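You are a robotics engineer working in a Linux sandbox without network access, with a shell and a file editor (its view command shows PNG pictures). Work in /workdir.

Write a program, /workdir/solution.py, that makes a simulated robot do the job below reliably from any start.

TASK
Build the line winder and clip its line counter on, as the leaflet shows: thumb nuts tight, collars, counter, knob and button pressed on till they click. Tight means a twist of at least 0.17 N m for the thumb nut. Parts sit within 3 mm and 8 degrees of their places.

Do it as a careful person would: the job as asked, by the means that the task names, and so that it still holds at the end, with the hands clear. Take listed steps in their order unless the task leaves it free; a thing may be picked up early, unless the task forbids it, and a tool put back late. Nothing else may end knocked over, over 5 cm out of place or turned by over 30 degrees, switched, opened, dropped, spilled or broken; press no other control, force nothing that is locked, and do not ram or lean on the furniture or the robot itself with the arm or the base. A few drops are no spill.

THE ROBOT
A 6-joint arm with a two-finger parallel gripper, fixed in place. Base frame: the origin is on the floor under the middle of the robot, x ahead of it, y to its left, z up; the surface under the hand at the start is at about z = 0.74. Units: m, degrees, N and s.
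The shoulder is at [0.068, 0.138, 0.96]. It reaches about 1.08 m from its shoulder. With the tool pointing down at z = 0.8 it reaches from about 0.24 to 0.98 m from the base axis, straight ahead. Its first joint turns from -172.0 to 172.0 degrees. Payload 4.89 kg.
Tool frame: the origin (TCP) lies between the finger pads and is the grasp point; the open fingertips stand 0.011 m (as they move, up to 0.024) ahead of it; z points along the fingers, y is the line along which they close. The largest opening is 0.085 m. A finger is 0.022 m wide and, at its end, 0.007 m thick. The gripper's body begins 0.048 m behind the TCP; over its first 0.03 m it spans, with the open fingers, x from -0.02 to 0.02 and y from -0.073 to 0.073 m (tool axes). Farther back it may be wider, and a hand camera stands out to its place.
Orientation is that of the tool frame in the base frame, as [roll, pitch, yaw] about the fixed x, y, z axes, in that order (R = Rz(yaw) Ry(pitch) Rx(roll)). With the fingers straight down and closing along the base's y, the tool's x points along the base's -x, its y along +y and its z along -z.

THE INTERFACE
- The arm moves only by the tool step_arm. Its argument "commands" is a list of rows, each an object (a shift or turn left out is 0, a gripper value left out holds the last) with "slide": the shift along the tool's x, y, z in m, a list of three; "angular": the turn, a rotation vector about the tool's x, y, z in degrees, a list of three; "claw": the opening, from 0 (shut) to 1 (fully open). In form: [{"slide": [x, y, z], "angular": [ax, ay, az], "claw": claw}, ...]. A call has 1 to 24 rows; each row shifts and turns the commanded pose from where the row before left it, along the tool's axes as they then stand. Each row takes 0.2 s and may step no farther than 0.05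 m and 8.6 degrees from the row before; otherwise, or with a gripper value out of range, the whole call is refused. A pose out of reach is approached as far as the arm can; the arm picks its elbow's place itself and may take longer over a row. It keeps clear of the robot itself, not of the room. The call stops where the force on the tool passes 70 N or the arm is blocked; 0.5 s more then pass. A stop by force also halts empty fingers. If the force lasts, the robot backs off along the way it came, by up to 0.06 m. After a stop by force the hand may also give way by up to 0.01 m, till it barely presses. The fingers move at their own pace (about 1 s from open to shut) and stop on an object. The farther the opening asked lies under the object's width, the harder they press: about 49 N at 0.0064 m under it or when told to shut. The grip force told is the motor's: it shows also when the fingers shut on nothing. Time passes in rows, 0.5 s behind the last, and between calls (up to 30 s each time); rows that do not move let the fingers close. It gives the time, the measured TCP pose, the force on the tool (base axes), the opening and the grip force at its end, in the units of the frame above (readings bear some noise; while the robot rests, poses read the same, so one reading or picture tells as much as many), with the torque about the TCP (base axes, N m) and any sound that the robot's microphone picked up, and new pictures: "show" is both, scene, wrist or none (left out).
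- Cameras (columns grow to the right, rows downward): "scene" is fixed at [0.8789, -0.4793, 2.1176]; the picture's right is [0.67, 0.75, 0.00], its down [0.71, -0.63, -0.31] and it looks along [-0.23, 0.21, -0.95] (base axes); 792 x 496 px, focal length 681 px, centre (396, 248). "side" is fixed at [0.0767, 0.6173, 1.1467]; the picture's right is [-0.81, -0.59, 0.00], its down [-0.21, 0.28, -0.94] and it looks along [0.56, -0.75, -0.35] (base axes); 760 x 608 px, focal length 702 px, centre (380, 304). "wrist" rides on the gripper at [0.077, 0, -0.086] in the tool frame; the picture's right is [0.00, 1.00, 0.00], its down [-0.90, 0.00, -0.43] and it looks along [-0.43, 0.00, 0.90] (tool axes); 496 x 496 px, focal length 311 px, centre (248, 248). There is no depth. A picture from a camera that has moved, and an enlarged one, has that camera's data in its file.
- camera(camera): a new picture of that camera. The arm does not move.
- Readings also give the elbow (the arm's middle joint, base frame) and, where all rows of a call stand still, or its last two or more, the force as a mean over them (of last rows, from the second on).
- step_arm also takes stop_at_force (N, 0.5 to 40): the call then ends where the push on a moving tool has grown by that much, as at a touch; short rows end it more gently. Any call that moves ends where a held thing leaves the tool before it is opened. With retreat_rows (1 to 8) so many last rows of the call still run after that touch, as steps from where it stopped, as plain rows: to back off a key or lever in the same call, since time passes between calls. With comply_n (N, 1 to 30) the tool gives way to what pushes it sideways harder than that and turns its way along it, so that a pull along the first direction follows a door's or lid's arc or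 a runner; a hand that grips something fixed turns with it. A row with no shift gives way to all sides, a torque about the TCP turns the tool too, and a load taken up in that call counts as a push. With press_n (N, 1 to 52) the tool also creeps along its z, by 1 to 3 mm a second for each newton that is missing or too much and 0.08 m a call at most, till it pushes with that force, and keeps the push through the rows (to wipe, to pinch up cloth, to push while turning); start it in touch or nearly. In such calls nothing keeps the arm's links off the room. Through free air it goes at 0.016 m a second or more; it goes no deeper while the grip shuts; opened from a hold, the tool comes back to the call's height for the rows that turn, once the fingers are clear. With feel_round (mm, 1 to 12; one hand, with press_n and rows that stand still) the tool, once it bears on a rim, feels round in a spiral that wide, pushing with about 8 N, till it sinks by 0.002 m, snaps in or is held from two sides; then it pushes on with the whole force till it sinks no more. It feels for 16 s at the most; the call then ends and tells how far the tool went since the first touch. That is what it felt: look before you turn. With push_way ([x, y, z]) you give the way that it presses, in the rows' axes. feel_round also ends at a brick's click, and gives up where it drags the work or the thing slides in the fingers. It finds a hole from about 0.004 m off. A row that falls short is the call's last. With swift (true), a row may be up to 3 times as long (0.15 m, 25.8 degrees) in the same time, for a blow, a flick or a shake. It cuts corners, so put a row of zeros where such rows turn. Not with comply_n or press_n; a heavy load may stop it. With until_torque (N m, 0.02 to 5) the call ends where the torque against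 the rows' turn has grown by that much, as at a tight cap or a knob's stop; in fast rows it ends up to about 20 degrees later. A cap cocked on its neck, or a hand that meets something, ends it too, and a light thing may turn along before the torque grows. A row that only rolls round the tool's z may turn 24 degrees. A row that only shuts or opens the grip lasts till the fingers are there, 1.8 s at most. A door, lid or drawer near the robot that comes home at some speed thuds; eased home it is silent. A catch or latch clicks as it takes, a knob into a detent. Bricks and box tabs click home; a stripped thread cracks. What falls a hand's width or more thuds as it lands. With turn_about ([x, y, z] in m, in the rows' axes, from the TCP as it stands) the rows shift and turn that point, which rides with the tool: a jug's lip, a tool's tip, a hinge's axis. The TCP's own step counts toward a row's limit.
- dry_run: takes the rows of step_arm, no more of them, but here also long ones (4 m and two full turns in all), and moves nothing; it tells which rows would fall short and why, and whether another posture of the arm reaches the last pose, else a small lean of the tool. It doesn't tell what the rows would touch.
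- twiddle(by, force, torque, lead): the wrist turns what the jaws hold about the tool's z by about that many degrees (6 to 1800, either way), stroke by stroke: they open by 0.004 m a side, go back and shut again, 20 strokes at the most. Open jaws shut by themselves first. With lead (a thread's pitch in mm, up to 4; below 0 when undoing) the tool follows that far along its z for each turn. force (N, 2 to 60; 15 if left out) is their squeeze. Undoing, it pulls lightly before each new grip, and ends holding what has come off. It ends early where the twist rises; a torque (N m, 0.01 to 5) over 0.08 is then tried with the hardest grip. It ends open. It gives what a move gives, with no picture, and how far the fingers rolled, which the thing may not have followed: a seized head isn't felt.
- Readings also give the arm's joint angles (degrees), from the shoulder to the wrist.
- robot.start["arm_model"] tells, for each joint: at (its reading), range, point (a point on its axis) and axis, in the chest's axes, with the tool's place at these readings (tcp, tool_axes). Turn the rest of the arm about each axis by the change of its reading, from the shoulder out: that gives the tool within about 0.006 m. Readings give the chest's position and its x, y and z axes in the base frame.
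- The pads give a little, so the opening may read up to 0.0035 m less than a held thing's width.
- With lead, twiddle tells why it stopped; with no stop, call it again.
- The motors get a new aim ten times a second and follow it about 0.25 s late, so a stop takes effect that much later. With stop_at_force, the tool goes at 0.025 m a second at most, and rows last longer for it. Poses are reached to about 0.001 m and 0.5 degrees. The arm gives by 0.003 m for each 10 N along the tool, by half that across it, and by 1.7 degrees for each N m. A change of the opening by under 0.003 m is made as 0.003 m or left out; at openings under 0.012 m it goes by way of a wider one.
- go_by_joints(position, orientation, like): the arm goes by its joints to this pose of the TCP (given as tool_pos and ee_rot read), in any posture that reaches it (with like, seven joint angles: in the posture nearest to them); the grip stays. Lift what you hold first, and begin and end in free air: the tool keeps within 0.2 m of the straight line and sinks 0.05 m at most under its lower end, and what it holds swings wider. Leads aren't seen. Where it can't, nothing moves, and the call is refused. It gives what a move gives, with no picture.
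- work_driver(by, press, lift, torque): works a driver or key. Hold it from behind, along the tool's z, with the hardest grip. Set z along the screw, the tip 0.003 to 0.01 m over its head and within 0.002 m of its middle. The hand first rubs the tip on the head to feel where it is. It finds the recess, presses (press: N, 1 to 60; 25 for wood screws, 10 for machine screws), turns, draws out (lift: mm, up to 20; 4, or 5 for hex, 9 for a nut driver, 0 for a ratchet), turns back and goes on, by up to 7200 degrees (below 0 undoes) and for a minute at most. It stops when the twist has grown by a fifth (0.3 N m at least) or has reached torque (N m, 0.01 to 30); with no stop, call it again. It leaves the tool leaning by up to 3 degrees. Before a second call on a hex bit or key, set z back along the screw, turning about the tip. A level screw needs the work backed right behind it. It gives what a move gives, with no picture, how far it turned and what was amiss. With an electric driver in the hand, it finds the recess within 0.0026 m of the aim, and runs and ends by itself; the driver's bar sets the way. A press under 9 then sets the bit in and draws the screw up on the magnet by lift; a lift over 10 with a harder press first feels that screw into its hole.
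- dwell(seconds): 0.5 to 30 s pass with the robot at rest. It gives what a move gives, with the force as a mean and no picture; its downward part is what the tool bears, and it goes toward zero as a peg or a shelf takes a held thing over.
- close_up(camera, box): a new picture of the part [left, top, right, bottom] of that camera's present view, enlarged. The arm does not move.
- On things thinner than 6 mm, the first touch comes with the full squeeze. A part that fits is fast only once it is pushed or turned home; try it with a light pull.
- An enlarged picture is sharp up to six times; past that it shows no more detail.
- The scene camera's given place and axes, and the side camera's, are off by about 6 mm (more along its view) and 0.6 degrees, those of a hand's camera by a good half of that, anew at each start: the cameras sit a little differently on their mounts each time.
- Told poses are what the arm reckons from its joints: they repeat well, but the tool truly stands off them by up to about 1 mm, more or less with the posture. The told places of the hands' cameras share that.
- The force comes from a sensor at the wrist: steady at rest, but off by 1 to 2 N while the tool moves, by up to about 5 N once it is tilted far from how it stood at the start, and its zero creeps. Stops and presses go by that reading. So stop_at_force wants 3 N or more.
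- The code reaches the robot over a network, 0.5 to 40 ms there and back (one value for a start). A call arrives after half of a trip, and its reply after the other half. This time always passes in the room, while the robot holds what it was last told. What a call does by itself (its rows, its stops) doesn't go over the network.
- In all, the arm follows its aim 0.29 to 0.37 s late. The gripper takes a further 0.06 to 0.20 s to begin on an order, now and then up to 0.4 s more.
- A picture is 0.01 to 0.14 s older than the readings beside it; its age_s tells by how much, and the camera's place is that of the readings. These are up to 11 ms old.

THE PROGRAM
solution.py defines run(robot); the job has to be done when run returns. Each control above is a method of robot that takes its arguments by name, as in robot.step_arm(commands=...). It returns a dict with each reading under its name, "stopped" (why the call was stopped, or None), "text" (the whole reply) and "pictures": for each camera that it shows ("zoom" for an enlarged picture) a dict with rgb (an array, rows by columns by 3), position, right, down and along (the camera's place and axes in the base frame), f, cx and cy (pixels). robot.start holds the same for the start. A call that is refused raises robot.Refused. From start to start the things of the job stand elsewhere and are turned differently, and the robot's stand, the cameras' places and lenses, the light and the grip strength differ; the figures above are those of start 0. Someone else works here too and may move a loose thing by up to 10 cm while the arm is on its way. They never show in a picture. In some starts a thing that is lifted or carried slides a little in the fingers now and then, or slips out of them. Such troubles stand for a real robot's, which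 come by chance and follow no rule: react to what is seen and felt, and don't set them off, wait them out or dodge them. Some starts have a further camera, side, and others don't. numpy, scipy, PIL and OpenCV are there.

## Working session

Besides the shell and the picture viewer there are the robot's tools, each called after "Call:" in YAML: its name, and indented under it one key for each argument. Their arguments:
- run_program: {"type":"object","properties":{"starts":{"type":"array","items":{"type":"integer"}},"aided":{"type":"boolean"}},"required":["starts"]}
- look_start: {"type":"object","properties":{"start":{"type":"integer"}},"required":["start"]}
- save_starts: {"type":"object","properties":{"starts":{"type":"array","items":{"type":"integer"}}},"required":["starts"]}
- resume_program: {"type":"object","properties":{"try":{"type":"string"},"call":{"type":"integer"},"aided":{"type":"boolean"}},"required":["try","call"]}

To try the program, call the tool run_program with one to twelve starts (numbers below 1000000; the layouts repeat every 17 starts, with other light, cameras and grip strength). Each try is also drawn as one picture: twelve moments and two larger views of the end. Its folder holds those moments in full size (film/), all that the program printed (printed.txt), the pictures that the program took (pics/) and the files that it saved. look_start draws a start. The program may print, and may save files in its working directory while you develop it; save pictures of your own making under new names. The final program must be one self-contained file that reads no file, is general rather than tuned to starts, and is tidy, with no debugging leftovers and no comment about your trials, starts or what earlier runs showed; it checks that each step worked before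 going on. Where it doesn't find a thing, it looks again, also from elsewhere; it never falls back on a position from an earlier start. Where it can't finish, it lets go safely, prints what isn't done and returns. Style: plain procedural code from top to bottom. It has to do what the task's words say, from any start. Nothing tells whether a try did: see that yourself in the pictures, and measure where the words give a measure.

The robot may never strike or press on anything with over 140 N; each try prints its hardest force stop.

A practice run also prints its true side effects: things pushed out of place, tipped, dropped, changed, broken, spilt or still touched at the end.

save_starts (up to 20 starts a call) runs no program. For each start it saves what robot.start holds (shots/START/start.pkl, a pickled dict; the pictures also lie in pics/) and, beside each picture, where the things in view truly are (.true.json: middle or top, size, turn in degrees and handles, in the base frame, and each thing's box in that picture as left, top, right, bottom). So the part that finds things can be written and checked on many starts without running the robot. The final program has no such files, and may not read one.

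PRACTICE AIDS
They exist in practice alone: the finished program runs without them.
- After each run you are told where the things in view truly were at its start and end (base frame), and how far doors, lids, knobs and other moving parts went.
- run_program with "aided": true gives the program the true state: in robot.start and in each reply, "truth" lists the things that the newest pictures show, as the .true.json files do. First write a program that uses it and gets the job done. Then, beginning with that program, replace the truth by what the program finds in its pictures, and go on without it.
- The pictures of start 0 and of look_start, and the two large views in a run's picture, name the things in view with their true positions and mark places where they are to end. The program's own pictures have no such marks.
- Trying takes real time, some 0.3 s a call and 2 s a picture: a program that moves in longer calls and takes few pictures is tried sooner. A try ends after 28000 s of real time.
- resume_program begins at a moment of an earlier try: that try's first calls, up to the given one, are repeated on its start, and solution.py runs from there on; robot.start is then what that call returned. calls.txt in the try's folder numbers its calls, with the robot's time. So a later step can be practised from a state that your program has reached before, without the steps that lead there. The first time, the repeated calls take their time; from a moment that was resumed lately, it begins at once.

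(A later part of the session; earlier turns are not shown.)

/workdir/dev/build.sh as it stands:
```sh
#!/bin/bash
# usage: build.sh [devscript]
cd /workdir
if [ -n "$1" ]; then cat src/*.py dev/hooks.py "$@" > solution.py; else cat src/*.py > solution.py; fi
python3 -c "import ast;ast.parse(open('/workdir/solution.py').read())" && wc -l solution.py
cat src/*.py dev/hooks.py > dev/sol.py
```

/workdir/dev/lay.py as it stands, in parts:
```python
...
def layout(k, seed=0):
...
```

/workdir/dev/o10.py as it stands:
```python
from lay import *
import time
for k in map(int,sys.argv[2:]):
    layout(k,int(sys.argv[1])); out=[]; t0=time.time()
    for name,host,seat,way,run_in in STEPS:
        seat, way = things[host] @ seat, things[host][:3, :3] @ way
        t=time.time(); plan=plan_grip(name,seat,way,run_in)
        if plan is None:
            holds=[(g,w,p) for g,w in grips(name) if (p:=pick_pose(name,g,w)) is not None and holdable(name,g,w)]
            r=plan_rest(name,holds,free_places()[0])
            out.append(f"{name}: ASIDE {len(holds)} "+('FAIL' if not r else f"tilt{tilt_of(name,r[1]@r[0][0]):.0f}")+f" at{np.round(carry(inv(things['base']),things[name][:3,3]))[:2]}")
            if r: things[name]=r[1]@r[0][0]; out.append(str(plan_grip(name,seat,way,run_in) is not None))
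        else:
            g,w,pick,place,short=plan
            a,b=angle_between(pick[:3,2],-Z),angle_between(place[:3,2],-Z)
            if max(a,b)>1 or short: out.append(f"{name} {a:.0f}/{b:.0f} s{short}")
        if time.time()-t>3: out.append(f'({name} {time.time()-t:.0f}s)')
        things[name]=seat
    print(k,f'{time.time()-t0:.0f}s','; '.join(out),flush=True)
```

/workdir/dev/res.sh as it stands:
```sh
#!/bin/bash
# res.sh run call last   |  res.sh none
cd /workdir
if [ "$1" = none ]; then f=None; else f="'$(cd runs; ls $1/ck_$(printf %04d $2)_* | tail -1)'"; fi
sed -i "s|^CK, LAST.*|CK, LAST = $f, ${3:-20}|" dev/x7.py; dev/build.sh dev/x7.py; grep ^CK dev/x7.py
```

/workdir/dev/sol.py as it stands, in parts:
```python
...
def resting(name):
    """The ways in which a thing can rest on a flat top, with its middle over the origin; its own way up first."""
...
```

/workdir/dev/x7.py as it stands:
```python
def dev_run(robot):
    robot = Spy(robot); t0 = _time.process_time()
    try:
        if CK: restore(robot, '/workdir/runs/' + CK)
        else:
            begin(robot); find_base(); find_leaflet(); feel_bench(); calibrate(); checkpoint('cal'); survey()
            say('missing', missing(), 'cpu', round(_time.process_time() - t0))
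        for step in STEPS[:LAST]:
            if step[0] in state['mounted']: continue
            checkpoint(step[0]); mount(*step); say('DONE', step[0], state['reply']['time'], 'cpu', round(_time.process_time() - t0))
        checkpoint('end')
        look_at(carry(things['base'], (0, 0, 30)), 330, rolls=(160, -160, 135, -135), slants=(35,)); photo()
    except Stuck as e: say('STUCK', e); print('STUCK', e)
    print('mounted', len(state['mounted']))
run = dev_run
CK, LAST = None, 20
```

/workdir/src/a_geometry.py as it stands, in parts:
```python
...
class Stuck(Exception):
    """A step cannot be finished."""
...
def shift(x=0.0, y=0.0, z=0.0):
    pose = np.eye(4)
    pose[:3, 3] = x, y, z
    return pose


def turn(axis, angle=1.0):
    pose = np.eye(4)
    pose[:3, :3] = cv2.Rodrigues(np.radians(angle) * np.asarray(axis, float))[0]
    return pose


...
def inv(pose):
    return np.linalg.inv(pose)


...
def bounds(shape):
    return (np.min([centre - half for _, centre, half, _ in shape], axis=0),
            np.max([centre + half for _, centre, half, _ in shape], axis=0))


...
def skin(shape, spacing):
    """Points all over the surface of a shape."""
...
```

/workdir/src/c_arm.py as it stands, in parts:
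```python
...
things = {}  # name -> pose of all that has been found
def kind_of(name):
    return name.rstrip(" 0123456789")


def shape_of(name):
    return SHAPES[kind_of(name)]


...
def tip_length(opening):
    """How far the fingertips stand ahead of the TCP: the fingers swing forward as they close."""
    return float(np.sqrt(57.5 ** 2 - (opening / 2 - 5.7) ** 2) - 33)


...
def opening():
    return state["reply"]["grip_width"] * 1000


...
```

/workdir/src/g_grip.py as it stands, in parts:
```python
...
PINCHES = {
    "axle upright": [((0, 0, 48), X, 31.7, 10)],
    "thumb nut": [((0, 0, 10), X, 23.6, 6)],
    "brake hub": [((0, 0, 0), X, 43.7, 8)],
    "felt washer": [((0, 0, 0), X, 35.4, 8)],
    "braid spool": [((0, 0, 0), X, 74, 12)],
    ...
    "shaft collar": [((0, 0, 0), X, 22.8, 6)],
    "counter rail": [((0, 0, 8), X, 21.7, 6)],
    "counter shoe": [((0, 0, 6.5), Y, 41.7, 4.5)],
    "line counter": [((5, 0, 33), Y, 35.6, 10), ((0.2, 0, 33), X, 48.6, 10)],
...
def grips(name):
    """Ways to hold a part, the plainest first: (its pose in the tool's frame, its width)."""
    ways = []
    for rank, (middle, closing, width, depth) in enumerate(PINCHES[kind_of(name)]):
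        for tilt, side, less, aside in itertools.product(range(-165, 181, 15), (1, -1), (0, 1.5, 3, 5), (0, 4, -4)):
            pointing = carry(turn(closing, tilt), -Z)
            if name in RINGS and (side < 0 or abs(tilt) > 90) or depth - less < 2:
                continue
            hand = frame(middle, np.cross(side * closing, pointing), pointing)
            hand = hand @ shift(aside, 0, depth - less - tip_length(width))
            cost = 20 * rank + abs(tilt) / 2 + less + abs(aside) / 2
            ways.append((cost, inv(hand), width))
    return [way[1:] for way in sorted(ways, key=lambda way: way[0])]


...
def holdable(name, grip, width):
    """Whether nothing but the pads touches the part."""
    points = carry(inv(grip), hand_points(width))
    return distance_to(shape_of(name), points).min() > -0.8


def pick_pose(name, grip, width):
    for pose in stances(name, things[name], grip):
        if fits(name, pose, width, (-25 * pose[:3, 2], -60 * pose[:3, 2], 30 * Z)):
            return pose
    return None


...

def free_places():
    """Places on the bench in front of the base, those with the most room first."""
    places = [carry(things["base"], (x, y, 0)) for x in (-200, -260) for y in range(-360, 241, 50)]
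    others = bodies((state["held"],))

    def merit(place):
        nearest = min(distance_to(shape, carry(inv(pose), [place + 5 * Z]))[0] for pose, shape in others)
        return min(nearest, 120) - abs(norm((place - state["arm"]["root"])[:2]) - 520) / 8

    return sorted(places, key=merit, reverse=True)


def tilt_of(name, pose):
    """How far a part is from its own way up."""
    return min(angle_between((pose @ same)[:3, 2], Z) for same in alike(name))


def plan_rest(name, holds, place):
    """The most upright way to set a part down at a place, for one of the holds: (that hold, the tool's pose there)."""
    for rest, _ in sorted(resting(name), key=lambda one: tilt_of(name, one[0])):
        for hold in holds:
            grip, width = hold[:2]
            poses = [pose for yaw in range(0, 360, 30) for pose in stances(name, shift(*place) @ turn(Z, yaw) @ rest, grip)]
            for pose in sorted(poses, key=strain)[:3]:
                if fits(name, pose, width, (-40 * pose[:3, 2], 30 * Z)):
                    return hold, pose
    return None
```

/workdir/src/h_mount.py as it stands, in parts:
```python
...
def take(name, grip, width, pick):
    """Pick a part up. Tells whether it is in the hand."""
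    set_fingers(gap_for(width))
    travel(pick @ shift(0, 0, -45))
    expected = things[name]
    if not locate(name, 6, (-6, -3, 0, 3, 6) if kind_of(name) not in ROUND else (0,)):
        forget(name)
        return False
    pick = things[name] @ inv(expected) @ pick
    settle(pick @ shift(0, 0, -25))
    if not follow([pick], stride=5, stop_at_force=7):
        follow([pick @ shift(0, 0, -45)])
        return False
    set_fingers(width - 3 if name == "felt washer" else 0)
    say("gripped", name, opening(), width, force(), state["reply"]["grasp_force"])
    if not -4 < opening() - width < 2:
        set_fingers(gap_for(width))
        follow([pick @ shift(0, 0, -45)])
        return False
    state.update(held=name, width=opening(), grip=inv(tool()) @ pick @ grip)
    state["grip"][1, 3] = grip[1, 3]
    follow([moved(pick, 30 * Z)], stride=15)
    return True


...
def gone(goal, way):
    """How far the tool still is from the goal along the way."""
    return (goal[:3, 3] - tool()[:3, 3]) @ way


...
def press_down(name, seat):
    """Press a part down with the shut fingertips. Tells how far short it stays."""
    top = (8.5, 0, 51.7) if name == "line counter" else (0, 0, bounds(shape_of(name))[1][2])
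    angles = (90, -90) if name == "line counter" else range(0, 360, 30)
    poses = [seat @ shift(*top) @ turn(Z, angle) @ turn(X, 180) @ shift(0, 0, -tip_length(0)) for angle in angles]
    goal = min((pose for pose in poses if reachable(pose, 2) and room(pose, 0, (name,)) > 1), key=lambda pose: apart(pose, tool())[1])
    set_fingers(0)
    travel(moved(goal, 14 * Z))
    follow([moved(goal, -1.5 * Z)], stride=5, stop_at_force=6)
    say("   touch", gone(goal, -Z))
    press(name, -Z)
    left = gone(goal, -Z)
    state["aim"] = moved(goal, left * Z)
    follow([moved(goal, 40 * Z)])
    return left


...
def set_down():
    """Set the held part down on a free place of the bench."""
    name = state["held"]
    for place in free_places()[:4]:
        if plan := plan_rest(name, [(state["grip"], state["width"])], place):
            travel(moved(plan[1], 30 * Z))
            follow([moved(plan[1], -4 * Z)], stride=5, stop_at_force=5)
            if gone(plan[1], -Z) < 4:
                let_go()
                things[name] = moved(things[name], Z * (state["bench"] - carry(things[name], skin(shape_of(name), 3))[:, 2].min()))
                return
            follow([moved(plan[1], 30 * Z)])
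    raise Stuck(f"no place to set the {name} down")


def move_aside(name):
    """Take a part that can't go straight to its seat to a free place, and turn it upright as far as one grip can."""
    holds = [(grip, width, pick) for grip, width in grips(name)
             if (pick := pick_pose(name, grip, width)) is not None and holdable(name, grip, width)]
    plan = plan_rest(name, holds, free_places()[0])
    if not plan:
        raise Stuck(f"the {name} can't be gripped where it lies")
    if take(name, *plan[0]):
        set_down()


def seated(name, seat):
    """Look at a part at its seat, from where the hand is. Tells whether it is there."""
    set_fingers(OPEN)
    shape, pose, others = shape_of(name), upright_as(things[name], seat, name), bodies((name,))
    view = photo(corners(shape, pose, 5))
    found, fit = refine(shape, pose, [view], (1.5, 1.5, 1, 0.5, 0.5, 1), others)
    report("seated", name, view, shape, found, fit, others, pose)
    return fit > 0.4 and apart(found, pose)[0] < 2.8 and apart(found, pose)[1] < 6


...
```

```bash
cd /workdir; python3 - <<'E'
p='src/g_grip.py'; s=open(p).read()
s=s.replace('''    "counter rail": [((0, 0, 8), X, 21.7, 6)],''','''    "counter rail": [((0, y, 8), X, 21.7, 6) for y in (0, 20, -20, 40, -40, 58, -58)] + [((0, 0, 19), Y, 33, 4)],''')
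s=s.replace('''    "counter shoe": [((0, 0, 6.5), Y, 41.7, 4.5)],''','''    "counter shoe": [((0, 0, 6.5), Y, 41.7, 4.5), ((0, 0, 18), Y, 15.6, 5), ((0, 0, 18), X, 9.6, 5)],''')
s=s.replace('(0, 1.5, 3, 5), (0, 4, -4))','(0, 1.5, 3, 5), (0, 4, -4, 8, -8))').replace('abs(aside) / 2\n','aside ** 2 / 8\n')
s=s.replace('''def free_places''','''def holds_for(name, lean):
    """All grips that reach a part where it lies, with the pads leaning against its faces: (grip, width, tool pose)."""
    holds = []
    for grip, width in grips(name):
        middle = shift(0, 0, tip_length(width) - 6)
        grip, width = middle @ turn(X, lean) @ inv(middle) @ grip, width + abs(lean) / 6
        if (pick := pick_pose(name, grip, width)) is not None and holdable(name, grip, width + abs(lean) / 4):
            holds.append((grip, width, pick))
    return holds


def free_places''')
open(p,'w').write(s)
p='src/h_mount.py'; s=open(p).read()
a=s.index('    holds = [(grip, width, pick) for'); b=s.index('def seated')
s=s[:a]+'''    for lean in (0, 10, -10, 20, -20):
        if plan := plan_rest(name, holds_for(name, lean), free_places()[0]):
            if take(name, *plan[0]):
                set_down()
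            return
    raise Stuck(f"the {name} can't be gripped where it lies")


'''+s[b:]
s=s.replace('if gone(plan[1], -Z) < 4:','if gone(plan[1], -Z) < 12:').replace('-4 < opening() - width < 2','-4 < opening() - width < 3')
open(p,'w').write(s)
p='dev/o10.py'; s=open(p).read()
s=s.replace('''            holds=[(g,w,p) for g,w in grips(name) if (p:=pick_pose(name,g,w)) is not None and holdable(name,g,w)]
            r=plan_rest(name,holds,free_places()[0])
''','''            for lean in (0,10,-10,20,-20):
                holds=holds_for(name,lean); r=plan_rest(name,holds,free_places()[0])
                if r: break
''').replace('ASIDE {len(holds)} ','ASIDE lean{lean} {len(holds)} ').replace('if max(a,b)>1 or short: out.append(f"{name} {a:.0f}/{b:.0f} s{short}")','if max(a,b)>1 or abs(w-PINCHES[kind_of(name)][0][2])>.1: out.append(f"{name} {a:.0f}/{b:.0f} w{w}")')
s=s.replace("layout(k,int(sys.argv[1]));","layout(k,int(sys.argv[1])); things['leaflet']=things['base']@shift(150,50,0)@turn(Y,28.6);")
open(p,'w').write(s)
E
dev/res.sh none; cd dev; (python3 o10.py 0 1 3 4 6 7 > /tmp/a.txt 2>&1 &) ; python3 o10.py 0 10 11 15 16 > /tmp/b.txt 2>&1; sleep 10; cat /tmp/a.txt /tmp/b.txt
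```

```text
1669 solution.py
CK, LAST = None, 20
1 14s felt washer 15/0 w35.4; line counter: ASIDE lean0 141 tilt84 at[-145. -160.]; True; (line counter 11s)
3 3s line counter 39/45 w48.6
4 15s felt washer 15/0 w35.4; line counter: ASIDE lean0 218 tilt84 at[-126. -402.]; True; (line counter 12s)
6 5s axle upright 15/15 w31.7; brake hub 15/0 w43.7; felt washer 21/15 w35.4; axle collar 15/0 w26.8; counter shoe: ASIDE lean0 6 tilt0 at[ 216. -299.]; True; line counter 39/45 w48.6
7 5s felt washer 15/0 w35.4; line counter: ASIDE lean0 53 tilt84 at[ 140. -329.]; True
10 14s line counter: ASIDE lean0 84 tilt84 at[ 192. -355.]; True; (line counter 8s)
11 4s felt washer 15/0 w35.4; counter rail 15/15 w21.7; counter shoe 45/45 w41.7; line counter 39/45 w48.6
15 9s line counter: ASIDE lean0 150 tilt0 at[-325. -286.]; True; (line counter 6s); speed knob 15/15 w21.2
16 9s thumb nut 4 15/15 w23.6; line counter: ASIDE lean10 49 tilt68 at[ 139. -476.]; True; tool block 15/15 w37.7; (tool block 5s)
```

```bash
cd /workdir; python3 - <<'E'
p='src/g_grip.py'; s=open(p).read()
s=s.replace('''    for rest, _ in sorted(resting(name), key=lambda one: tilt_of(name, one[0])):
''','''    rests = [rest for rest, _ in resting(name) if not 1 < tilt_of(name, rest) < 75]
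    for rest in sorted(rests, key=lambda one: round(tilt_of(name, one))):
''')
open(p,'w').write(s)
p='src/h_mount.py'; s=open(p).read()
s=s.replace('''    top = (8.5, 0, 51.7) if name == "line counter" else (0, 0, bounds(shape_of(name))[1][2])
''','''    points = skin(shape_of(name), 2)
    top = (8.5, 0, 51.7) if name == "line counter" else (0, 0, points[np.hypot(points[:, 0], points[:, 1]) < 6, 2].max())
''')
open(p,'w').write(s)
E
dev/res.sh none
```

```text
1671 solution.py
CK, LAST = None, 20
```

Call:
run_program:
  starts: [52,54,57,61,62,67]

```text
start 52: the program ran to its end; ended at 649 s after 331 calls; force stops 0; side effects: none; picture: runs/018_start52/film.png
truly, at the start (base frame, m): axle upright middle [0.43, 0.597, 0.777], turned 136.0 degrees; brake hub middle [0.955, 0.112, 0.768], turned 45.0 degrees; felt washer middle [0.989, 0.078, 0.764], turned 45.0 degrees; braid spool middle [0.885, 0.147, 0.79], turned 45.0 degrees; brass spacer middle [0.904, 0.066, 0.756], turned 45.0 degrees; drive disc middle [0.368, 0.418, 0.769], turned -45.0 degrees; empty take-up spool middle [0.324, 0.505, 0.773], turned -45.0 degrees; counter rail middle [0.654, -0.014, 0.752], turned 180.0 degrees; counter shoe middle [0.711, 0.069, 0.751], turned 118.0 degrees; line guide middle [0.41, 0.526, 0.779], turned -45.0 degrees; tool block middle [0.421, 0.24, 0.747], turned -126.0 degrees; axle collar middle [0.94, 0.031, 0.759], turned 45.0 degrees; shaft collar middle [0.405, 0.455, 0.757], turned -45.0 degrees; clip-on line counter middle [0.613, 0.16, 0.758], turned 89.0 degrees; thumb nut middle [0.48, 0.159, 0.747], turned -68.0 degrees; thumb nut middle [0.6, 0.066, 0.747], turned -32.0 degrees
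truly, at the end (base frame, m): axle upright middle [0.637, 0.343, 0.787], turned 64.0 degrees; brake hub middle [0.61, 0.369, 0.807], turned 42.0 degrees; felt washer middle [0.622, 0.358, 0.807], turned -135.0 degrees; braid spool middle [0.885, 0.147, 0.79], turned 45.0 degrees; brass spacer middle [0.904, 0.066, 0.756], turned 45.0 degrees; drive disc middle [0.368, 0.418, 0.769], turned -45.0 degrees; empty take-up spool middle [0.324, 0.505, 0.773], turned -45.0 degrees; counter rail middle [0.654, -0.014, 0.752], turned 180.0 degrees; counter shoe middle [0.711, 0.069, 0.751], turned 118.0 degrees; line guide middle [0.41, 0.526, 0.779], turned -45.0 degrees; tool block middle [0.421, 0.24, 0.747], turned -126.0 degrees; axle collar middle [0.94, 0.031, 0.759], turned 45.0 degrees; shaft collar middle [0.405, 0.455, 0.757], turned -45.0 degrees; clip-on line counter middle [0.613, 0.16, 0.758], turned 89.0 degrees; thumb nut middle [0.641, 0.417, 0.765], turned -73.0 degrees; thumb nut middle [0.6, 0.066, 0.747], turned -32.0 degrees
STUCK the felt washer was not found
mounted 4

start 54: the program ran to its end; ended at 1228 s after 679 calls; force stops 0; side effects: none; picture: runs/018_start54/film.png
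truly, at the start (base frame, m): axle upright middle [0.363, 0.6, 0.777], turned 138.0 degrees; brake hub middle [0.884, 0.112, 0.768], turned 45.0 degrees; felt washer middle [0.918, 0.078, 0.764], turned 45.0 degrees; braid spool middle [0.815, 0.147, 0.79], turned 45.0 degrees; brass spacer middle [0.834, 0.066, 0.756], turned 45.0 degrees; drive disc middle [0.298, 0.418, 0.769], turned -45.0 degrees; empty take-up spool middle [0.253, 0.505, 0.773], turned -45.0 degrees; counter rail middle [0.539, 0.075, 0.752], turned -10.0 degrees; counter shoe middle [0.867, 0.358, 0.751], turned -58.0 degrees; line guide middle [0.339, 0.526, 0.779], turned -45.0 degrees; tool block middle [0.493, 0.549, 0.747], turned 78.0 degrees; axle collar middle [0.869, 0.031, 0.759], turned 45.0 degrees; shaft collar middle [0.334, 0.455, 0.757], turned -45.0 degrees; clip-on line counter middle [0.751, 0.051, 0.758], turned -174.0 degrees; thumb nut middle [0.237, 0.252, 0.747], turned -170.0 degrees; thumb nut middle [0.341, 0.298, 0.747], turned 89.0 degrees
truly, at the end (base frame, m): axle upright middle [0.566, 0.342, 0.787], turned 156.0 degrees; brake hub middle [0.539, 0.37, 0.807], turned 45.0 degrees; felt washer middle [0.546, 0.363, 0.807], turned 45.0 degrees; braid spool middle [0.568, 0.341, 0.807], turned 45.0 degrees; brass spacer middle [0.593, 0.315, 0.808], turned 45.0 degrees; drive disc middle [0.445, 0.41, 0.787], turned -45.0 degrees; empty take-up spool middle [0.423, 0.387, 0.787], turned -45.0 degrees; counter rail middle [0.537, 0.241, 0.762], turned 135.0 degrees; counter shoe middle [0.532, 0.236, 0.775], turned -45.0 degrees; line guide middle [0.442, 0.327, 0.783], turned -45.0 degrees; tool block middle [0.5, 0.465, 0.819], turned -45.0 degrees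; axle collar middle [0.606, 0.303, 0.808], turned 45.0 degrees; shaft collar middle [0.398, 0.363, 0.788], turned -45.0 degrees; clip-on line counter middle [0.538, 0.242, 0.804], turned -45.0 degrees; thumb nut middle [0.57, 0.417, 0.765], turned 152.0 degrees; thumb nut middle [0.491, 0.338, 0.765], turned 68.0 degrees
mounted 20

start 57: the program ran to its end; ended at 1206 s after 681 calls; force stops 0; side effects: none; picture: runs/018_start57/film.png
truly, at the start (base frame, m): axle upright middle [0.538, 0.77, 0.777], turned 130.0 degrees; brake hub middle [0.99, 0.218, 0.768], turned 45.0 degrees; felt washer middle [1.024, 0.184, 0.764], turned 45.0 degrees; braid spool middle [0.921, 0.253, 0.79], turned 45.0 degrees; brass spacer middle [0.94, 0.172, 0.756], turned 45.0 degrees; drive disc middle [0.404, 0.524, 0.769], turned -45.0 degrees; empty take-up spool middle [0.359, 0.611, 0.773], turned -45.0 degrees; counter rail middle [0.624, 0.102, 0.752], turned -31.0 degrees; counter shoe middle [1.009, 0.393, 0.751], turned 74.0 degrees; line guide middle [0.445, 0.632, 0.779], turned -45.0 degrees; tool block middle [0.459, 0.298, 0.747], turned -88.0 degrees; axle collar middle [0.975, 0.137, 0.759], turned 45.0 degrees; shaft collar middle [0.44, 0.561, 0.757], turned -45.0 degrees; clip-on line counter middle [0.749, 0.132, 0.758], turned -10.0 degrees; thumb nut middle [0.861, 0.334, 0.747], turned 138.0 degrees; thumb nut middle [0.715, 0.255, 0.747], turned -21.0 degrees
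truly, at the end (base frame, m): axle upright middle [0.672, 0.448, 0.787], turned -148.0 degrees; brake hub middle [0.645, 0.475, 0.807], turned -135.0 degrees; felt washer middle [0.652, 0.468, 0.807], turned -135.0 degrees; braid spool middle [0.674, 0.446, 0.807], turned 45.0 degrees; brass spacer middle [0.7, 0.421, 0.807], turned 45.0 degrees; drive disc middle [0.551, 0.516, 0.787], turned -45.0 degrees; empty take-up spool middle [0.528, 0.493, 0.787], turned -45.0 degrees; counter rail middle [0.644, 0.346, 0.762], turned -45.0 degrees; counter shoe middle [0.639, 0.341, 0.775], turned -45.0 degrees; line guide middle [0.57, 0.455, 0.768], turned -42.0 degrees; tool block middle [0.606, 0.571, 0.819], turned 135.0 degrees; axle collar middle [0.712, 0.408, 0.808], turned -135.0 degrees; shaft collar middle [0.504, 0.469, 0.788], turned -45.0 degrees; clip-on line counter middle [0.645, 0.346, 0.804], turned -45.0 degrees; thumb nut middle [0.676, 0.523, 0.765], turned 117.0 degrees; thumb nut middle [0.681, 0.309, 0.771], turned -24.0 degrees
STUCK the line guide can't be gripped where it lies
mounted 17

start 61: the program ran to its end; ended at 585 s after 307 calls; force stops 0; side effects: none; picture: runs/018_start61/film.png
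truly, at the start (base frame, m): axle upright middle [0.422, 0.572, 0.777], turned 127.0 degrees; brake hub middle [0.919, 0.077, 0.768], turned 45.0 degrees; felt washer middle [0.953, 0.043, 0.764], turned 45.0 degrees; braid spool middle [0.85, 0.112, 0.79], turned 45.0 degrees; brass spacer middle [0.869, 0.031, 0.756], turned 45.0 degrees; drive disc middle [0.333, 0.383, 0.769], turned -45.0 degrees; empty take-up spool middle [0.288, 0.47, 0.773], turned -45.0 degrees; counter rail middle [0.691, 0.189, 0.752], turned -124.0 degrees; counter shoe middle [0.723, 0.051, 0.751], turned 85.0 degrees; line guide middle [0.375, 0.491, 0.779], turned -45.0 degrees; tool block middle [0.471, 0.203, 0.747], turned -59.0 degrees; axle collar middle [0.904, -0.005, 0.759], turned 45.0 degrees; shaft collar middle [0.37, 0.419, 0.757], turned -45.0 degrees; clip-on line counter middle [0.937, 0.22, 0.758], turned -53.0 degrees; thumb nut middle [0.491, 0.486, 0.747], turned -50.0 degrees; thumb nut middle [0.532, 0.012, 0.747], turned -79.0 degrees
truly, at the end (base frame, m): axle upright middle [0.602, 0.307, 0.787], turned -153.0 degrees; brake hub middle [0.574, 0.334, 0.808], turned 46.0 degrees; felt washer middle [0.656, 0.251, 0.754], turned 116.0 degrees; braid spool middle [0.85, 0.112, 0.79], turned 45.0 degrees; brass spacer middle [0.869, 0.031, 0.756], turned 45.0 degrees; drive disc middle [0.333, 0.383, 0.769], turned -45.0 degrees; empty take-up spool middle [0.288, 0.47, 0.773], turned -45.0 degrees; counter rail middle [0.691, 0.189, 0.752], turned -124.0 degrees; counter shoe middle [0.723, 0.051, 0.751], turned 85.0 degrees; line guide middle [0.375, 0.491, 0.779], turned -45.0 degrees; tool block middle [0.471, 0.203, 0.747], turned -59.0 degrees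; axle collar middle [0.904, -0.005, 0.759], turned 45.0 degrees; shaft collar middle [0.37, 0.419, 0.757], turned -45.0 degrees; clip-on line counter middle [0.937, 0.22, 0.758], turned -53.0 degrees; thumb nut middle [0.491, 0.486, 0.747], turned -50.0 degrees; thumb nut middle [0.526, 0.303, 0.765], turned -56.0 degrees
STUCK the felt washer can't be gripped where it lies
mounted 4

start 62: the program ran to its end; ended at 430 s after 235 calls; force stops 0; side effects: none; picture: runs/018_start62/film.png
truly, at the start (base frame, m): axle upright middle [0.853, 0.222, 0.777], turned 97.0 degrees; brake hub middle [0.804, -0.496, 0.768], turned 0.0 degrees; felt washer middle [0.804, -0.544, 0.764], turned 0.0 degrees; braid spool middle [0.78, -0.422, 0.79], turned 0.0 degrees; brass spacer middle [0.736, -0.493, 0.756], turned 0.0 degrees; drive disc middle [0.606, 0.135, 0.769], turned -90.0 degrees; empty take-up spool middle [0.636, 0.228, 0.773], turned -90.0 degrees; counter rail middle [0.445, -0.269, 0.752], turned -15.0 degrees; counter shoe middle [0.987, -0.438, 0.751], turned -88.0 degrees; line guide middle [0.712, 0.182, 0.779], turned -90.0 degrees; tool block middle [0.508, 0.155, 0.747], turned -168.0 degrees; axle collar middle [0.736, -0.543, 0.759], turned 0.0 degrees; shaft collar middle [0.658, 0.135, 0.757], turned -90.0 degrees; clip-on line counter middle [0.543, -0.475, 0.758], turned 74.0 degrees; thumb nut middle [0.743, -0.26, 0.747], turned -98.0 degrees; thumb nut middle [0.564, -0.035, 0.747], turned -162.0 degrees
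truly, at the end (base frame, m): axle upright middle [0.741, -0.109, 0.787], turned -145.0 degrees; brake hub middle [0.804, -0.496, 0.768], turned 0.0 degrees; felt washer middle [0.804, -0.544, 0.764], turned 0.0 degrees; braid spool middle [0.78, -0.422, 0.79], turned 0.0 degrees; brass spacer middle [0.736, -0.493, 0.756], turned 0.0 degrees; drive disc middle [0.606, 0.135, 0.769], turned -90.0 degrees; empty take-up spool middle [0.636, 0.228, 0.773], turned -90.0 degrees; counter rail middle [0.445, -0.269, 0.752], turned -15.0 degrees; counter shoe middle [0.987, -0.438, 0.751], turned -88.0 degrees; line guide middle [0.712, 0.182, 0.779], turned -90.0 degrees; tool block middle [0.508, 0.155, 0.747], turned -168.0 degrees; axle collar middle [0.736, -0.543, 0.759], turned 0.0 degrees; shaft collar middle [0.658, 0.135, 0.757], turned -90.0 degrees; clip-on line counter middle [0.543, -0.475, 0.758], turned 74.0 degrees; thumb nut middle [0.743, -0.26, 0.747], turned -98.0 degrees; thumb nut middle [0.798, -0.058, 0.765], turned 161.0 degrees
STUCK the brake hub can't be gripped where it lies
mounted 3

start 67: the program ran to its end; ended at 994 s after 549 calls; force stops 0; side effects: none; picture: runs/018_start67/film.png
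truly, at the start (base frame, m): axle upright middle [0.62, 0.054, 0.777], turned 90.0 degrees; brake hub middle [0.654, -0.646, 0.768], turned 0.0 degrees; felt washer middle [0.654, -0.694, 0.764], turned 0.0 degrees; braid spool middle [0.63, -0.572, 0.79], turned 0.0 degrees; brass spacer middle [0.586, -0.643, 0.756], turned 0.0 degrees; drive disc middle [0.456, -0.015, 0.769], turned -90.0 degrees; empty take-up spool middle [0.486, 0.078, 0.773], turned -90.0 degrees; counter rail middle [0.288, -0.336, 0.752], turned -7.0 degrees; counter shoe middle [0.68, -0.436, 0.751], turned 15.0 degrees; line guide middle [0.562, 0.032, 0.779], turned -90.0 degrees; tool block middle [0.601, -0.055, 0.747], turned 33.0 degrees; axle collar middle [0.586, -0.693, 0.759], turned 0.0 degrees; shaft collar middle [0.508, -0.015, 0.757], turned -90.0 degrees; clip-on line counter middle [0.733, -0.689, 0.758], turned -142.0 degrees; thumb nut middle [0.544, -0.455, 0.747], turned -75.0 degrees; thumb nut middle [0.35, -0.471, 0.747], turned 0.0 degrees
truly, at the end (base frame, m): axle upright middle [0.592, -0.258, 0.787], turned 160.0 degrees; brake hub middle [0.592, -0.22, 0.807], turned 0.0 degrees; felt washer middle [0.592, -0.23, 0.807], turned 0.0 degrees; braid spool middle [0.592, -0.261, 0.807], turned 0.0 degrees; brass spacer middle [0.592, -0.297, 0.807], turned 0.0 degrees; drive disc middle [0.555, -0.125, 0.788], turned -90.0 degrees; empty take-up spool middle [0.523, -0.125, 0.787], turned -90.0 degrees; counter rail middle [0.5, -0.311, 0.762], turned 90.0 degrees; counter shoe middle [0.68, -0.436, 0.751], turned 15.0 degrees; line guide middle [0.562, 0.032, 0.779], turned -90.0 degrees; tool block middle [0.601, -0.055, 0.747], turned 33.0 degrees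; axle collar middle [0.592, -0.314, 0.808], turned 0.0 degrees; shaft collar middle [0.488, -0.125, 0.788], turned -90.0 degrees; clip-on line counter middle [0.733, -0.689, 0.758], turned -142.0 degrees; thumb nut middle [0.648, -0.208, 0.765], turned -65.0 degrees; thumb nut middle [0.5, -0.257, 0.771], turned 36.0 degrees
STUCK the thumb nut 4 was not found
mounted 13
```

```bash
cd /workdir; for s in 52 61 62; do echo == $s; grep -v ' try [a-z]\|turn \|identify' runs/018_start$s/say.txt | cut -c1-170 | tail -22; done
```

```text
== 52
[234] try 0 0 in 3.94 [-108.34    0.04   -2.16] [-0.21  0.13 -0.08] [ 0.4 -0.7 -1. ]
[235]    slid 0.6 [ 3.6 -7.4 -1.6]
[239] seated brake hub fit 0.94 [-0.04 -0.96  0.46] [-1.28 -1.28  0.21]
[239] DONE brake hub 516.9 cpu 53
[242] locate felt washer fit 0.84 [-2.93  5.55 -0.02] [-0.04 -0.04 -1.5 ]
[245] gripped felt washer 34.5 35.4 [ 0.  -0.6  0.7] 6.3
[248] in hand felt washer fit 0.76 [-0.72 -0.02  0.64] [-0.   -0.8   0.03]
[249] host felt washer fit 1.00 [1.48 0.95 0.01] [0.   0.   0.14]
[253] try 0 0 in 3.99 [-96.5   -0.07  -1.82] [ 0.1  -0.09  0.07] [ 1.2 -0.7 -1.9]
[254] LOST felt washer time: 542.8
tool_pos: [0.6236, 0.3598, 0.8274]
ee_rot: [179.5, -0.2, 134.8]
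force: [1.6, -0.1, -0.4]
ft_torque: [0.02, -0.02, -0.13]
grip_width: 0.0368
grasp_force: 24.6
joint angles: [20.9, 34.9, 0.0
[254] forget felt washer
[257] forget jog button
[272] locate felt washer fit 0.26 [-5.8   3.62 -0.01] [0.01 0.01 5.01]
[272] forget felt washer
[331] STUCK the felt washer was not found
== 61
[275] try 0 0 in -1.29 [-101.64   -0.22    5.39] [-0.2   0.3  -0.12] [ 0.2 -0.5 -0.4]
[279] try 1 0 in 1.26 [-99.17   0.21   3.96] [-0.19  0.1  -0.02] [ 0.8 -0.5  0.2]
[282] try -1 0 in 1.19 [-99.13  -0.14   6.06] [ 0.21 -0.1   0.08] [ 6.  -4.1 -0.1]
[285] try 0 1 in 1.33 [-99.05   0.99   5.06] [ 0.21 -0.1  -0.02] [ 5.7 -4.  -1. ]
[288] try 0 -1 in 1.26 [-99.12  -1.06   4.96] [ 0.31 -0.1   0.08] [ 4.2 -5.4 -0.8]
[291] in hand felt washer fit 0.55 [-2.82  0.09 -1.06] [0.01 0.04 0.06]
[291] slid felt washer fit 0.89 [-5.86  0.36 -0.15] [ 0.   -6.45 -0.2 ]
[292] host felt washer fit 1.00 [0.11 0.53 0.02] [0.   0.   0.13]
[297] try 0 0 in -1.57 [-101.89    0.15   -6.01] [0.08 0.04 0.24] [-0.7  1.1 -0.3]
[300] try 1 1 in 2.32 [-97.95   1.2   -6.67] [ 0.11 -0.16 -0.26] [ 4.9 -3.3 -1. ]
[301]    slide stop 85.79 [-4.9  3.6  0.7]
[303] LOST felt washer time: 580.7
tool_pos: [0.6294, 0.2811, 0.8248]
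ee_rot: [-179.9, -3.7, 135.2]
force: [0.0, 0.1, -0.4]
ft_torque: [-0.01, 0.01, -0.02]
grip_width: 0.0328
grasp_force: 0.1
joint angles: [12.9, 32.0, 0.0,
[303] forget felt washer
[306] forget tool block
[307] STUCK the felt washer can't be gripped where it lies
== 62
[71] DONE axle upright 110.1 cpu 22
[78] locate thumb nut 1 fit 0.66 [-0.4  -0.02 -0.01] [-0.    0.01  0.  ]
[83] gripped thumb nut 1 24.1 23.6 [ 0.2 -0.4  0.4] 45.8
[86] in hand thumb nut 1 fit 0.74 [ 0.31 -0.05  0.17] [-0.    0.26 -0.  ]
[87] host thumb nut 1 fit 0.97 [-0.52 -0.08 -0.07] [-0.  0.  0.]
[92] try 0 0 in 3.73 [ 0.11  0.33 -7.27] [-0.21 -0.15  0.  ] [-0.4 -0.2 -0.4]
[93]    slide stop 6.17 [-0.6 -0.5  0.9]
[95]    slid 6.27 [-0.8 -0.4 -0.2]
[149] seated thumb nut 1 fit 0.71 [ 0.32 -0.7   0.64] [-0.26 -0.03 -0.  ]
[149] DONE thumb nut 1 263.4 cpu 34
[153] locate thumb nut 2 fit 0.76 [-0.47  0.53 -0.02] [0.   0.01 0.  ]
[156] gripped thumb nut 2 23.8 23.6 [-0.6 -0.4  0.4] 45.9
[159] in hand thumb nut 2 fit 0.76 [2.59 0.01 0.52] [ 0.01 -0.09 -0.  ]
[160] host thumb nut 2 fit 0.98 [-0.72  0.53 -0.27] [0.   0.02 0.09]
[165] try 0 0 in -4.94 [ -0.65  -0.31 -15.94] [-0.   -0.12 -0.  ] [-0.1 -0.5  0. ]
[170] try 1 0 in 1.76 [ 1.87  0.1  -9.23] [-0.1  -0.22 -0.  ] [-1.8  1.2  4.1]
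[175] try -1 0 in -0.34 [ -3.5   -0.02 -11.36] [ 0.2  -0.32 -0.1 ] [-0.8  0.7 -0.3]
[180] try 0 1 in 2.36 [ 0.66  0.17 -8.64] [0.2  0.08 0.1 ] [-3.2 -8.3  2.7]
[181]    slid 8.64 [-0.4 -0.4 -0.3]
[235] seated thumb nut 2 fit 0.70 [0.15 0.43 0.98] [ 0.32 -0.21  0.  ]
[235] DONE thumb nut 2 430.0 cpu 44
[235] STUCK the brake hub can't be gripped where it lies
```

```bash
cd /workdir; for s in 57 67; do echo == $s; grep -v ' try [a-z]' runs/018_start$s/say.txt | cut -c1-200 | tail -32; done; grep -h 'LOST\|slid [a-z]\|forget' runs/018_start*/say.txt | cut -c1-200
```

```text
== 57
[612] gripped line counter 48.7 48.6 [0.1 2.4 0.4] 49.1
[615] in hand line counter fit 0.82 [-0.14 -0.4   0.55] [-0.3   0.47  0.42]
[616] host line counter fit 0.93 [-0.16 -0.08  0.43] [-0.   -0.01  0.02]
[620] try 0 0 in 3.83 [ 3.12 -0.25 -4.86] [0.18 0.01 0.21] [-0.6  0.6  0.6]
[621]    slid 0.87 [-0.6  0.3  5.6]
[626]    touch 0.85
[627]    press 18 [ 0.6  1.5 17.9] [652.2 352.5 853. ] None False
[628]    press 35 [-2.8  0.8 34.8] [652.2 353.4 852.4] None True
[629] pushed line counter -0.85 True
[631] seated line counter fit 0.82 [0.14 0.5  0.31] [ 0.31 -0.   -0.12]
[631] DONE line counter 1141.1 cpu 89
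[635] locate tool block fit 1.00 [-1.39 -0.33 -0.01] [ 0.04  0.   -0.17]
[638] gripped tool block 23.9 23.7 [0.5 0.4 0.7] 50.9
[641] in hand tool block fit 0.99 [-0.25 -0.16  0.2 ] [-0.01 -0.14  0.22]
[642] host tool block fit 1.00 [-0.01  0.8   0.27] [ 0.   -0.01 -0.03]
[646] try 0 0 in 4.39 [ 0.02 -0.12 -3.41] [-0.07 -0.16 -0.06] [-0.4  0.6  0.2]
[647]    slid 0.51 [-1.2  0.6  2.4]
[651] seated tool block fit 1.00 [ 0.23 -0.18  0.72] [ 0.14 -0.11 -0.07]
[651] DONE tool block 1168.1 cpu 91
[654] locate line guide fit 0.90 [-1.19 -0.47  0.01] [-0.    0.   -0.83]
[657] gripped line guide 8.1 7.9 [-0.3  0.5  0.5] 50.5
[660] in hand line guide fit 0.51 [ 0.81 -0.71 -0.01] [0.02 0.72 0.09]
[660] slid line guide fit 0.81 [ 6.46 -0.67 -9.75] [  0.07 -24.35   0.02]
[661] host line guide fit 0.92 [-0.63 -0.08  0.16] [0.   0.   0.04]
[666] try 0 0 in 3.82 [  5.96  -0.37 -12.21] [0.12 0.35 0.03] [ 8.2  8.3 38.9]
[667]    slid -0.62 [ 1.2 -0.6  2.3]
[671] seated line guide fit 0.30 [-0.65 -0.78 -0.23] [-0.16 -0.2  -0.94]
[671] forget line guide
[675] identify line guide fit 0.26 [-89.67  42.8   16.97] [-5.36 87.94  6.13]
[676] identify line guide fit 0.07 [-90.06  84.    14.02] [   1.29 -129.33 -125.01]
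[681] identify line guide fit 0.57 [-31.44  49.53  16.96] [ 123.66    4.96 -127.74]
[681] STUCK the line guide can't be gripped where it lies
== 67
[439]    slid -0.25 [-0.1 -0.2 -0.2]
[443] seated counter rail fit 0.98 [ 0.16 -0.18  0.46] [ 0.27 -0.09 -0.24]
[443] DONE counter rail 790.9 cpu 60
[446] locate thumb nut 3 fit 0.72 [0.19 0.58 0.01] [ 0.01 -0.02 -0.  ]
[451] gripped thumb nut 3 0.0 23.6 [0.2 0.1 0. ] 34.6
[456] locate thumb nut 3 fit 0.04 [-1.12  5.84  0.  ] [-0. -0. -0.]
[456] forget thumb nut 3
[460] identify thumb nut 3 fit 0.54 [-272.   -287.48   -0.1 ] [ 0.   -0.01  0.09]
[463] locate thumb nut 3 fit 0.71 [0.24 0.28 0.  ] [ 0.01 -0.01 -0.  ]
[466] gripped thumb nut 3 24.0 23.6 [0.5 0.1 0.3] 43.1
[469] in hand thumb nut 3 fit 0.82 [ 0.27 -0.59 -0.04] [-0.05  0.09 -0.  ]
[470] host thumb nut 3 fit 0.93 [-0.31 -0.47 -0.14] [ 0.   -0.01 -0.09]
[474] try 0 0 in -1.51 [  0.07   0.07 -12.51] [-0.06  0.1  -0.  ] [-0.7  0.6  0.2]
[477] try 1 0 in 4.39 [ 0.78  0.04 -6.62] [-0.06  0.1  -0.  ] [0.2 0.3 0.5]
[478]    slid 6.61 [0.2 0.2 1.5]
[486]    turn 0 5.9 -120.0 120.0 None [0.05, 0.04, 0.0] [ 0.3 -0.2  0.1] 28.8
[488]    turn 0 5.3 -120.0 120.0 None [0.06, 0.03, 0.0] [ 0.4 -0.4  0.1] 28.8
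[490]    turn 0 4.6 -120.0 120.0 None [0.02, 0.0, 0.0] [0.  0.  0.4] 28.8
[492]    turn 0 3.9 -120.0 120.0 None [-0.07, 0.03, -0.01] [0.2 0.6 0.1] 28.8
[494]    turn 0 3.3 -120.0 120.0 None [0.0, 0.03, 0.0] [0.2 0.  0.3] 29.5
[496]    turn 0 2.6 -120.0 120.0 None [-0.06, 0.2, 0.0] [ 1.5  0.5 -0.3] 28.8
[498]    turn 0 1.9 -120.0 120.0 None [-0.05, 0.0, 0.0] [ 0.   0.4 -0.1] 28.8
[500]    turn 0 1.3 -120.0 120.0 None [0.0, 0.01, -0.01] [0.1 0.  0.1] 28.8
[502]    turn 0 0.6 -120.0 120.0 None [-0.03, 0.11, 0.0] [ 0.8  0.3 -0.4] 28.8
[504]    turn 0 -0.1 -120.0 120.0 stopped in row 5: the torque grew by the amount asked; the commanded pose is now the measured one [-0.1, 0.05, -0.21] [ 2.   0.7 -0.1] 24.0
[510]    turn 1 -0.1 -120.0 120.0 stopped in row 4: the torque grew by the amount asked; the commanded pose is now the measured one [0.09, 0.28, -0.2] [0.7 0.8 1.3] 24.0
[514] seated thumb nut 3 fit 0.66 [0.58 0.54 0.27] [-0.18 -0.06  0.  ]
[514] DONE thumb nut 3 924.7 cpu 69
[523] forget tool block
[524] identify tool block fit 0.83 [ 28.99 174.48  -0.04] [ -0.    -0.02 -57.35]
[549] identify thumb nut 4 fit 0.08 [ 139.48 -638.22   11.59] [-112.78  -39.41 -115.19]
[549] STUCK the thumb nut 4 was not found
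[36] forget tool block
[254] LOST felt washer time: 542.8
[254] forget felt washer
[257] forget jog button
[272] forget felt washer
[46] forget thumb nut 4
[57] forget axle upright
[38] forget tool block
[56] forget axle upright
[63] forget thumb nut 4
[660] slid line guide fit 0.81 [ 6.46 -0.67 -9.75] [  0.07 -24.35   0.02]
[671] forget line guide
[45] forget thumb nut 1
[45] forget thumb nut 2
[240] LOST felt washer time: 508.5
[240] forget felt washer
[291] slid felt washer fit 0.89 [-5.86  0.36 -0.15] [ 0.   -6.45 -0.2 ]
[303] LOST felt washer time: 580.7
[303] forget felt washer
[306] forget tool block
[45] forget thumb nut 1
[38] forget tool block
[456] forget thumb nut 3
[523] forget tool block
```

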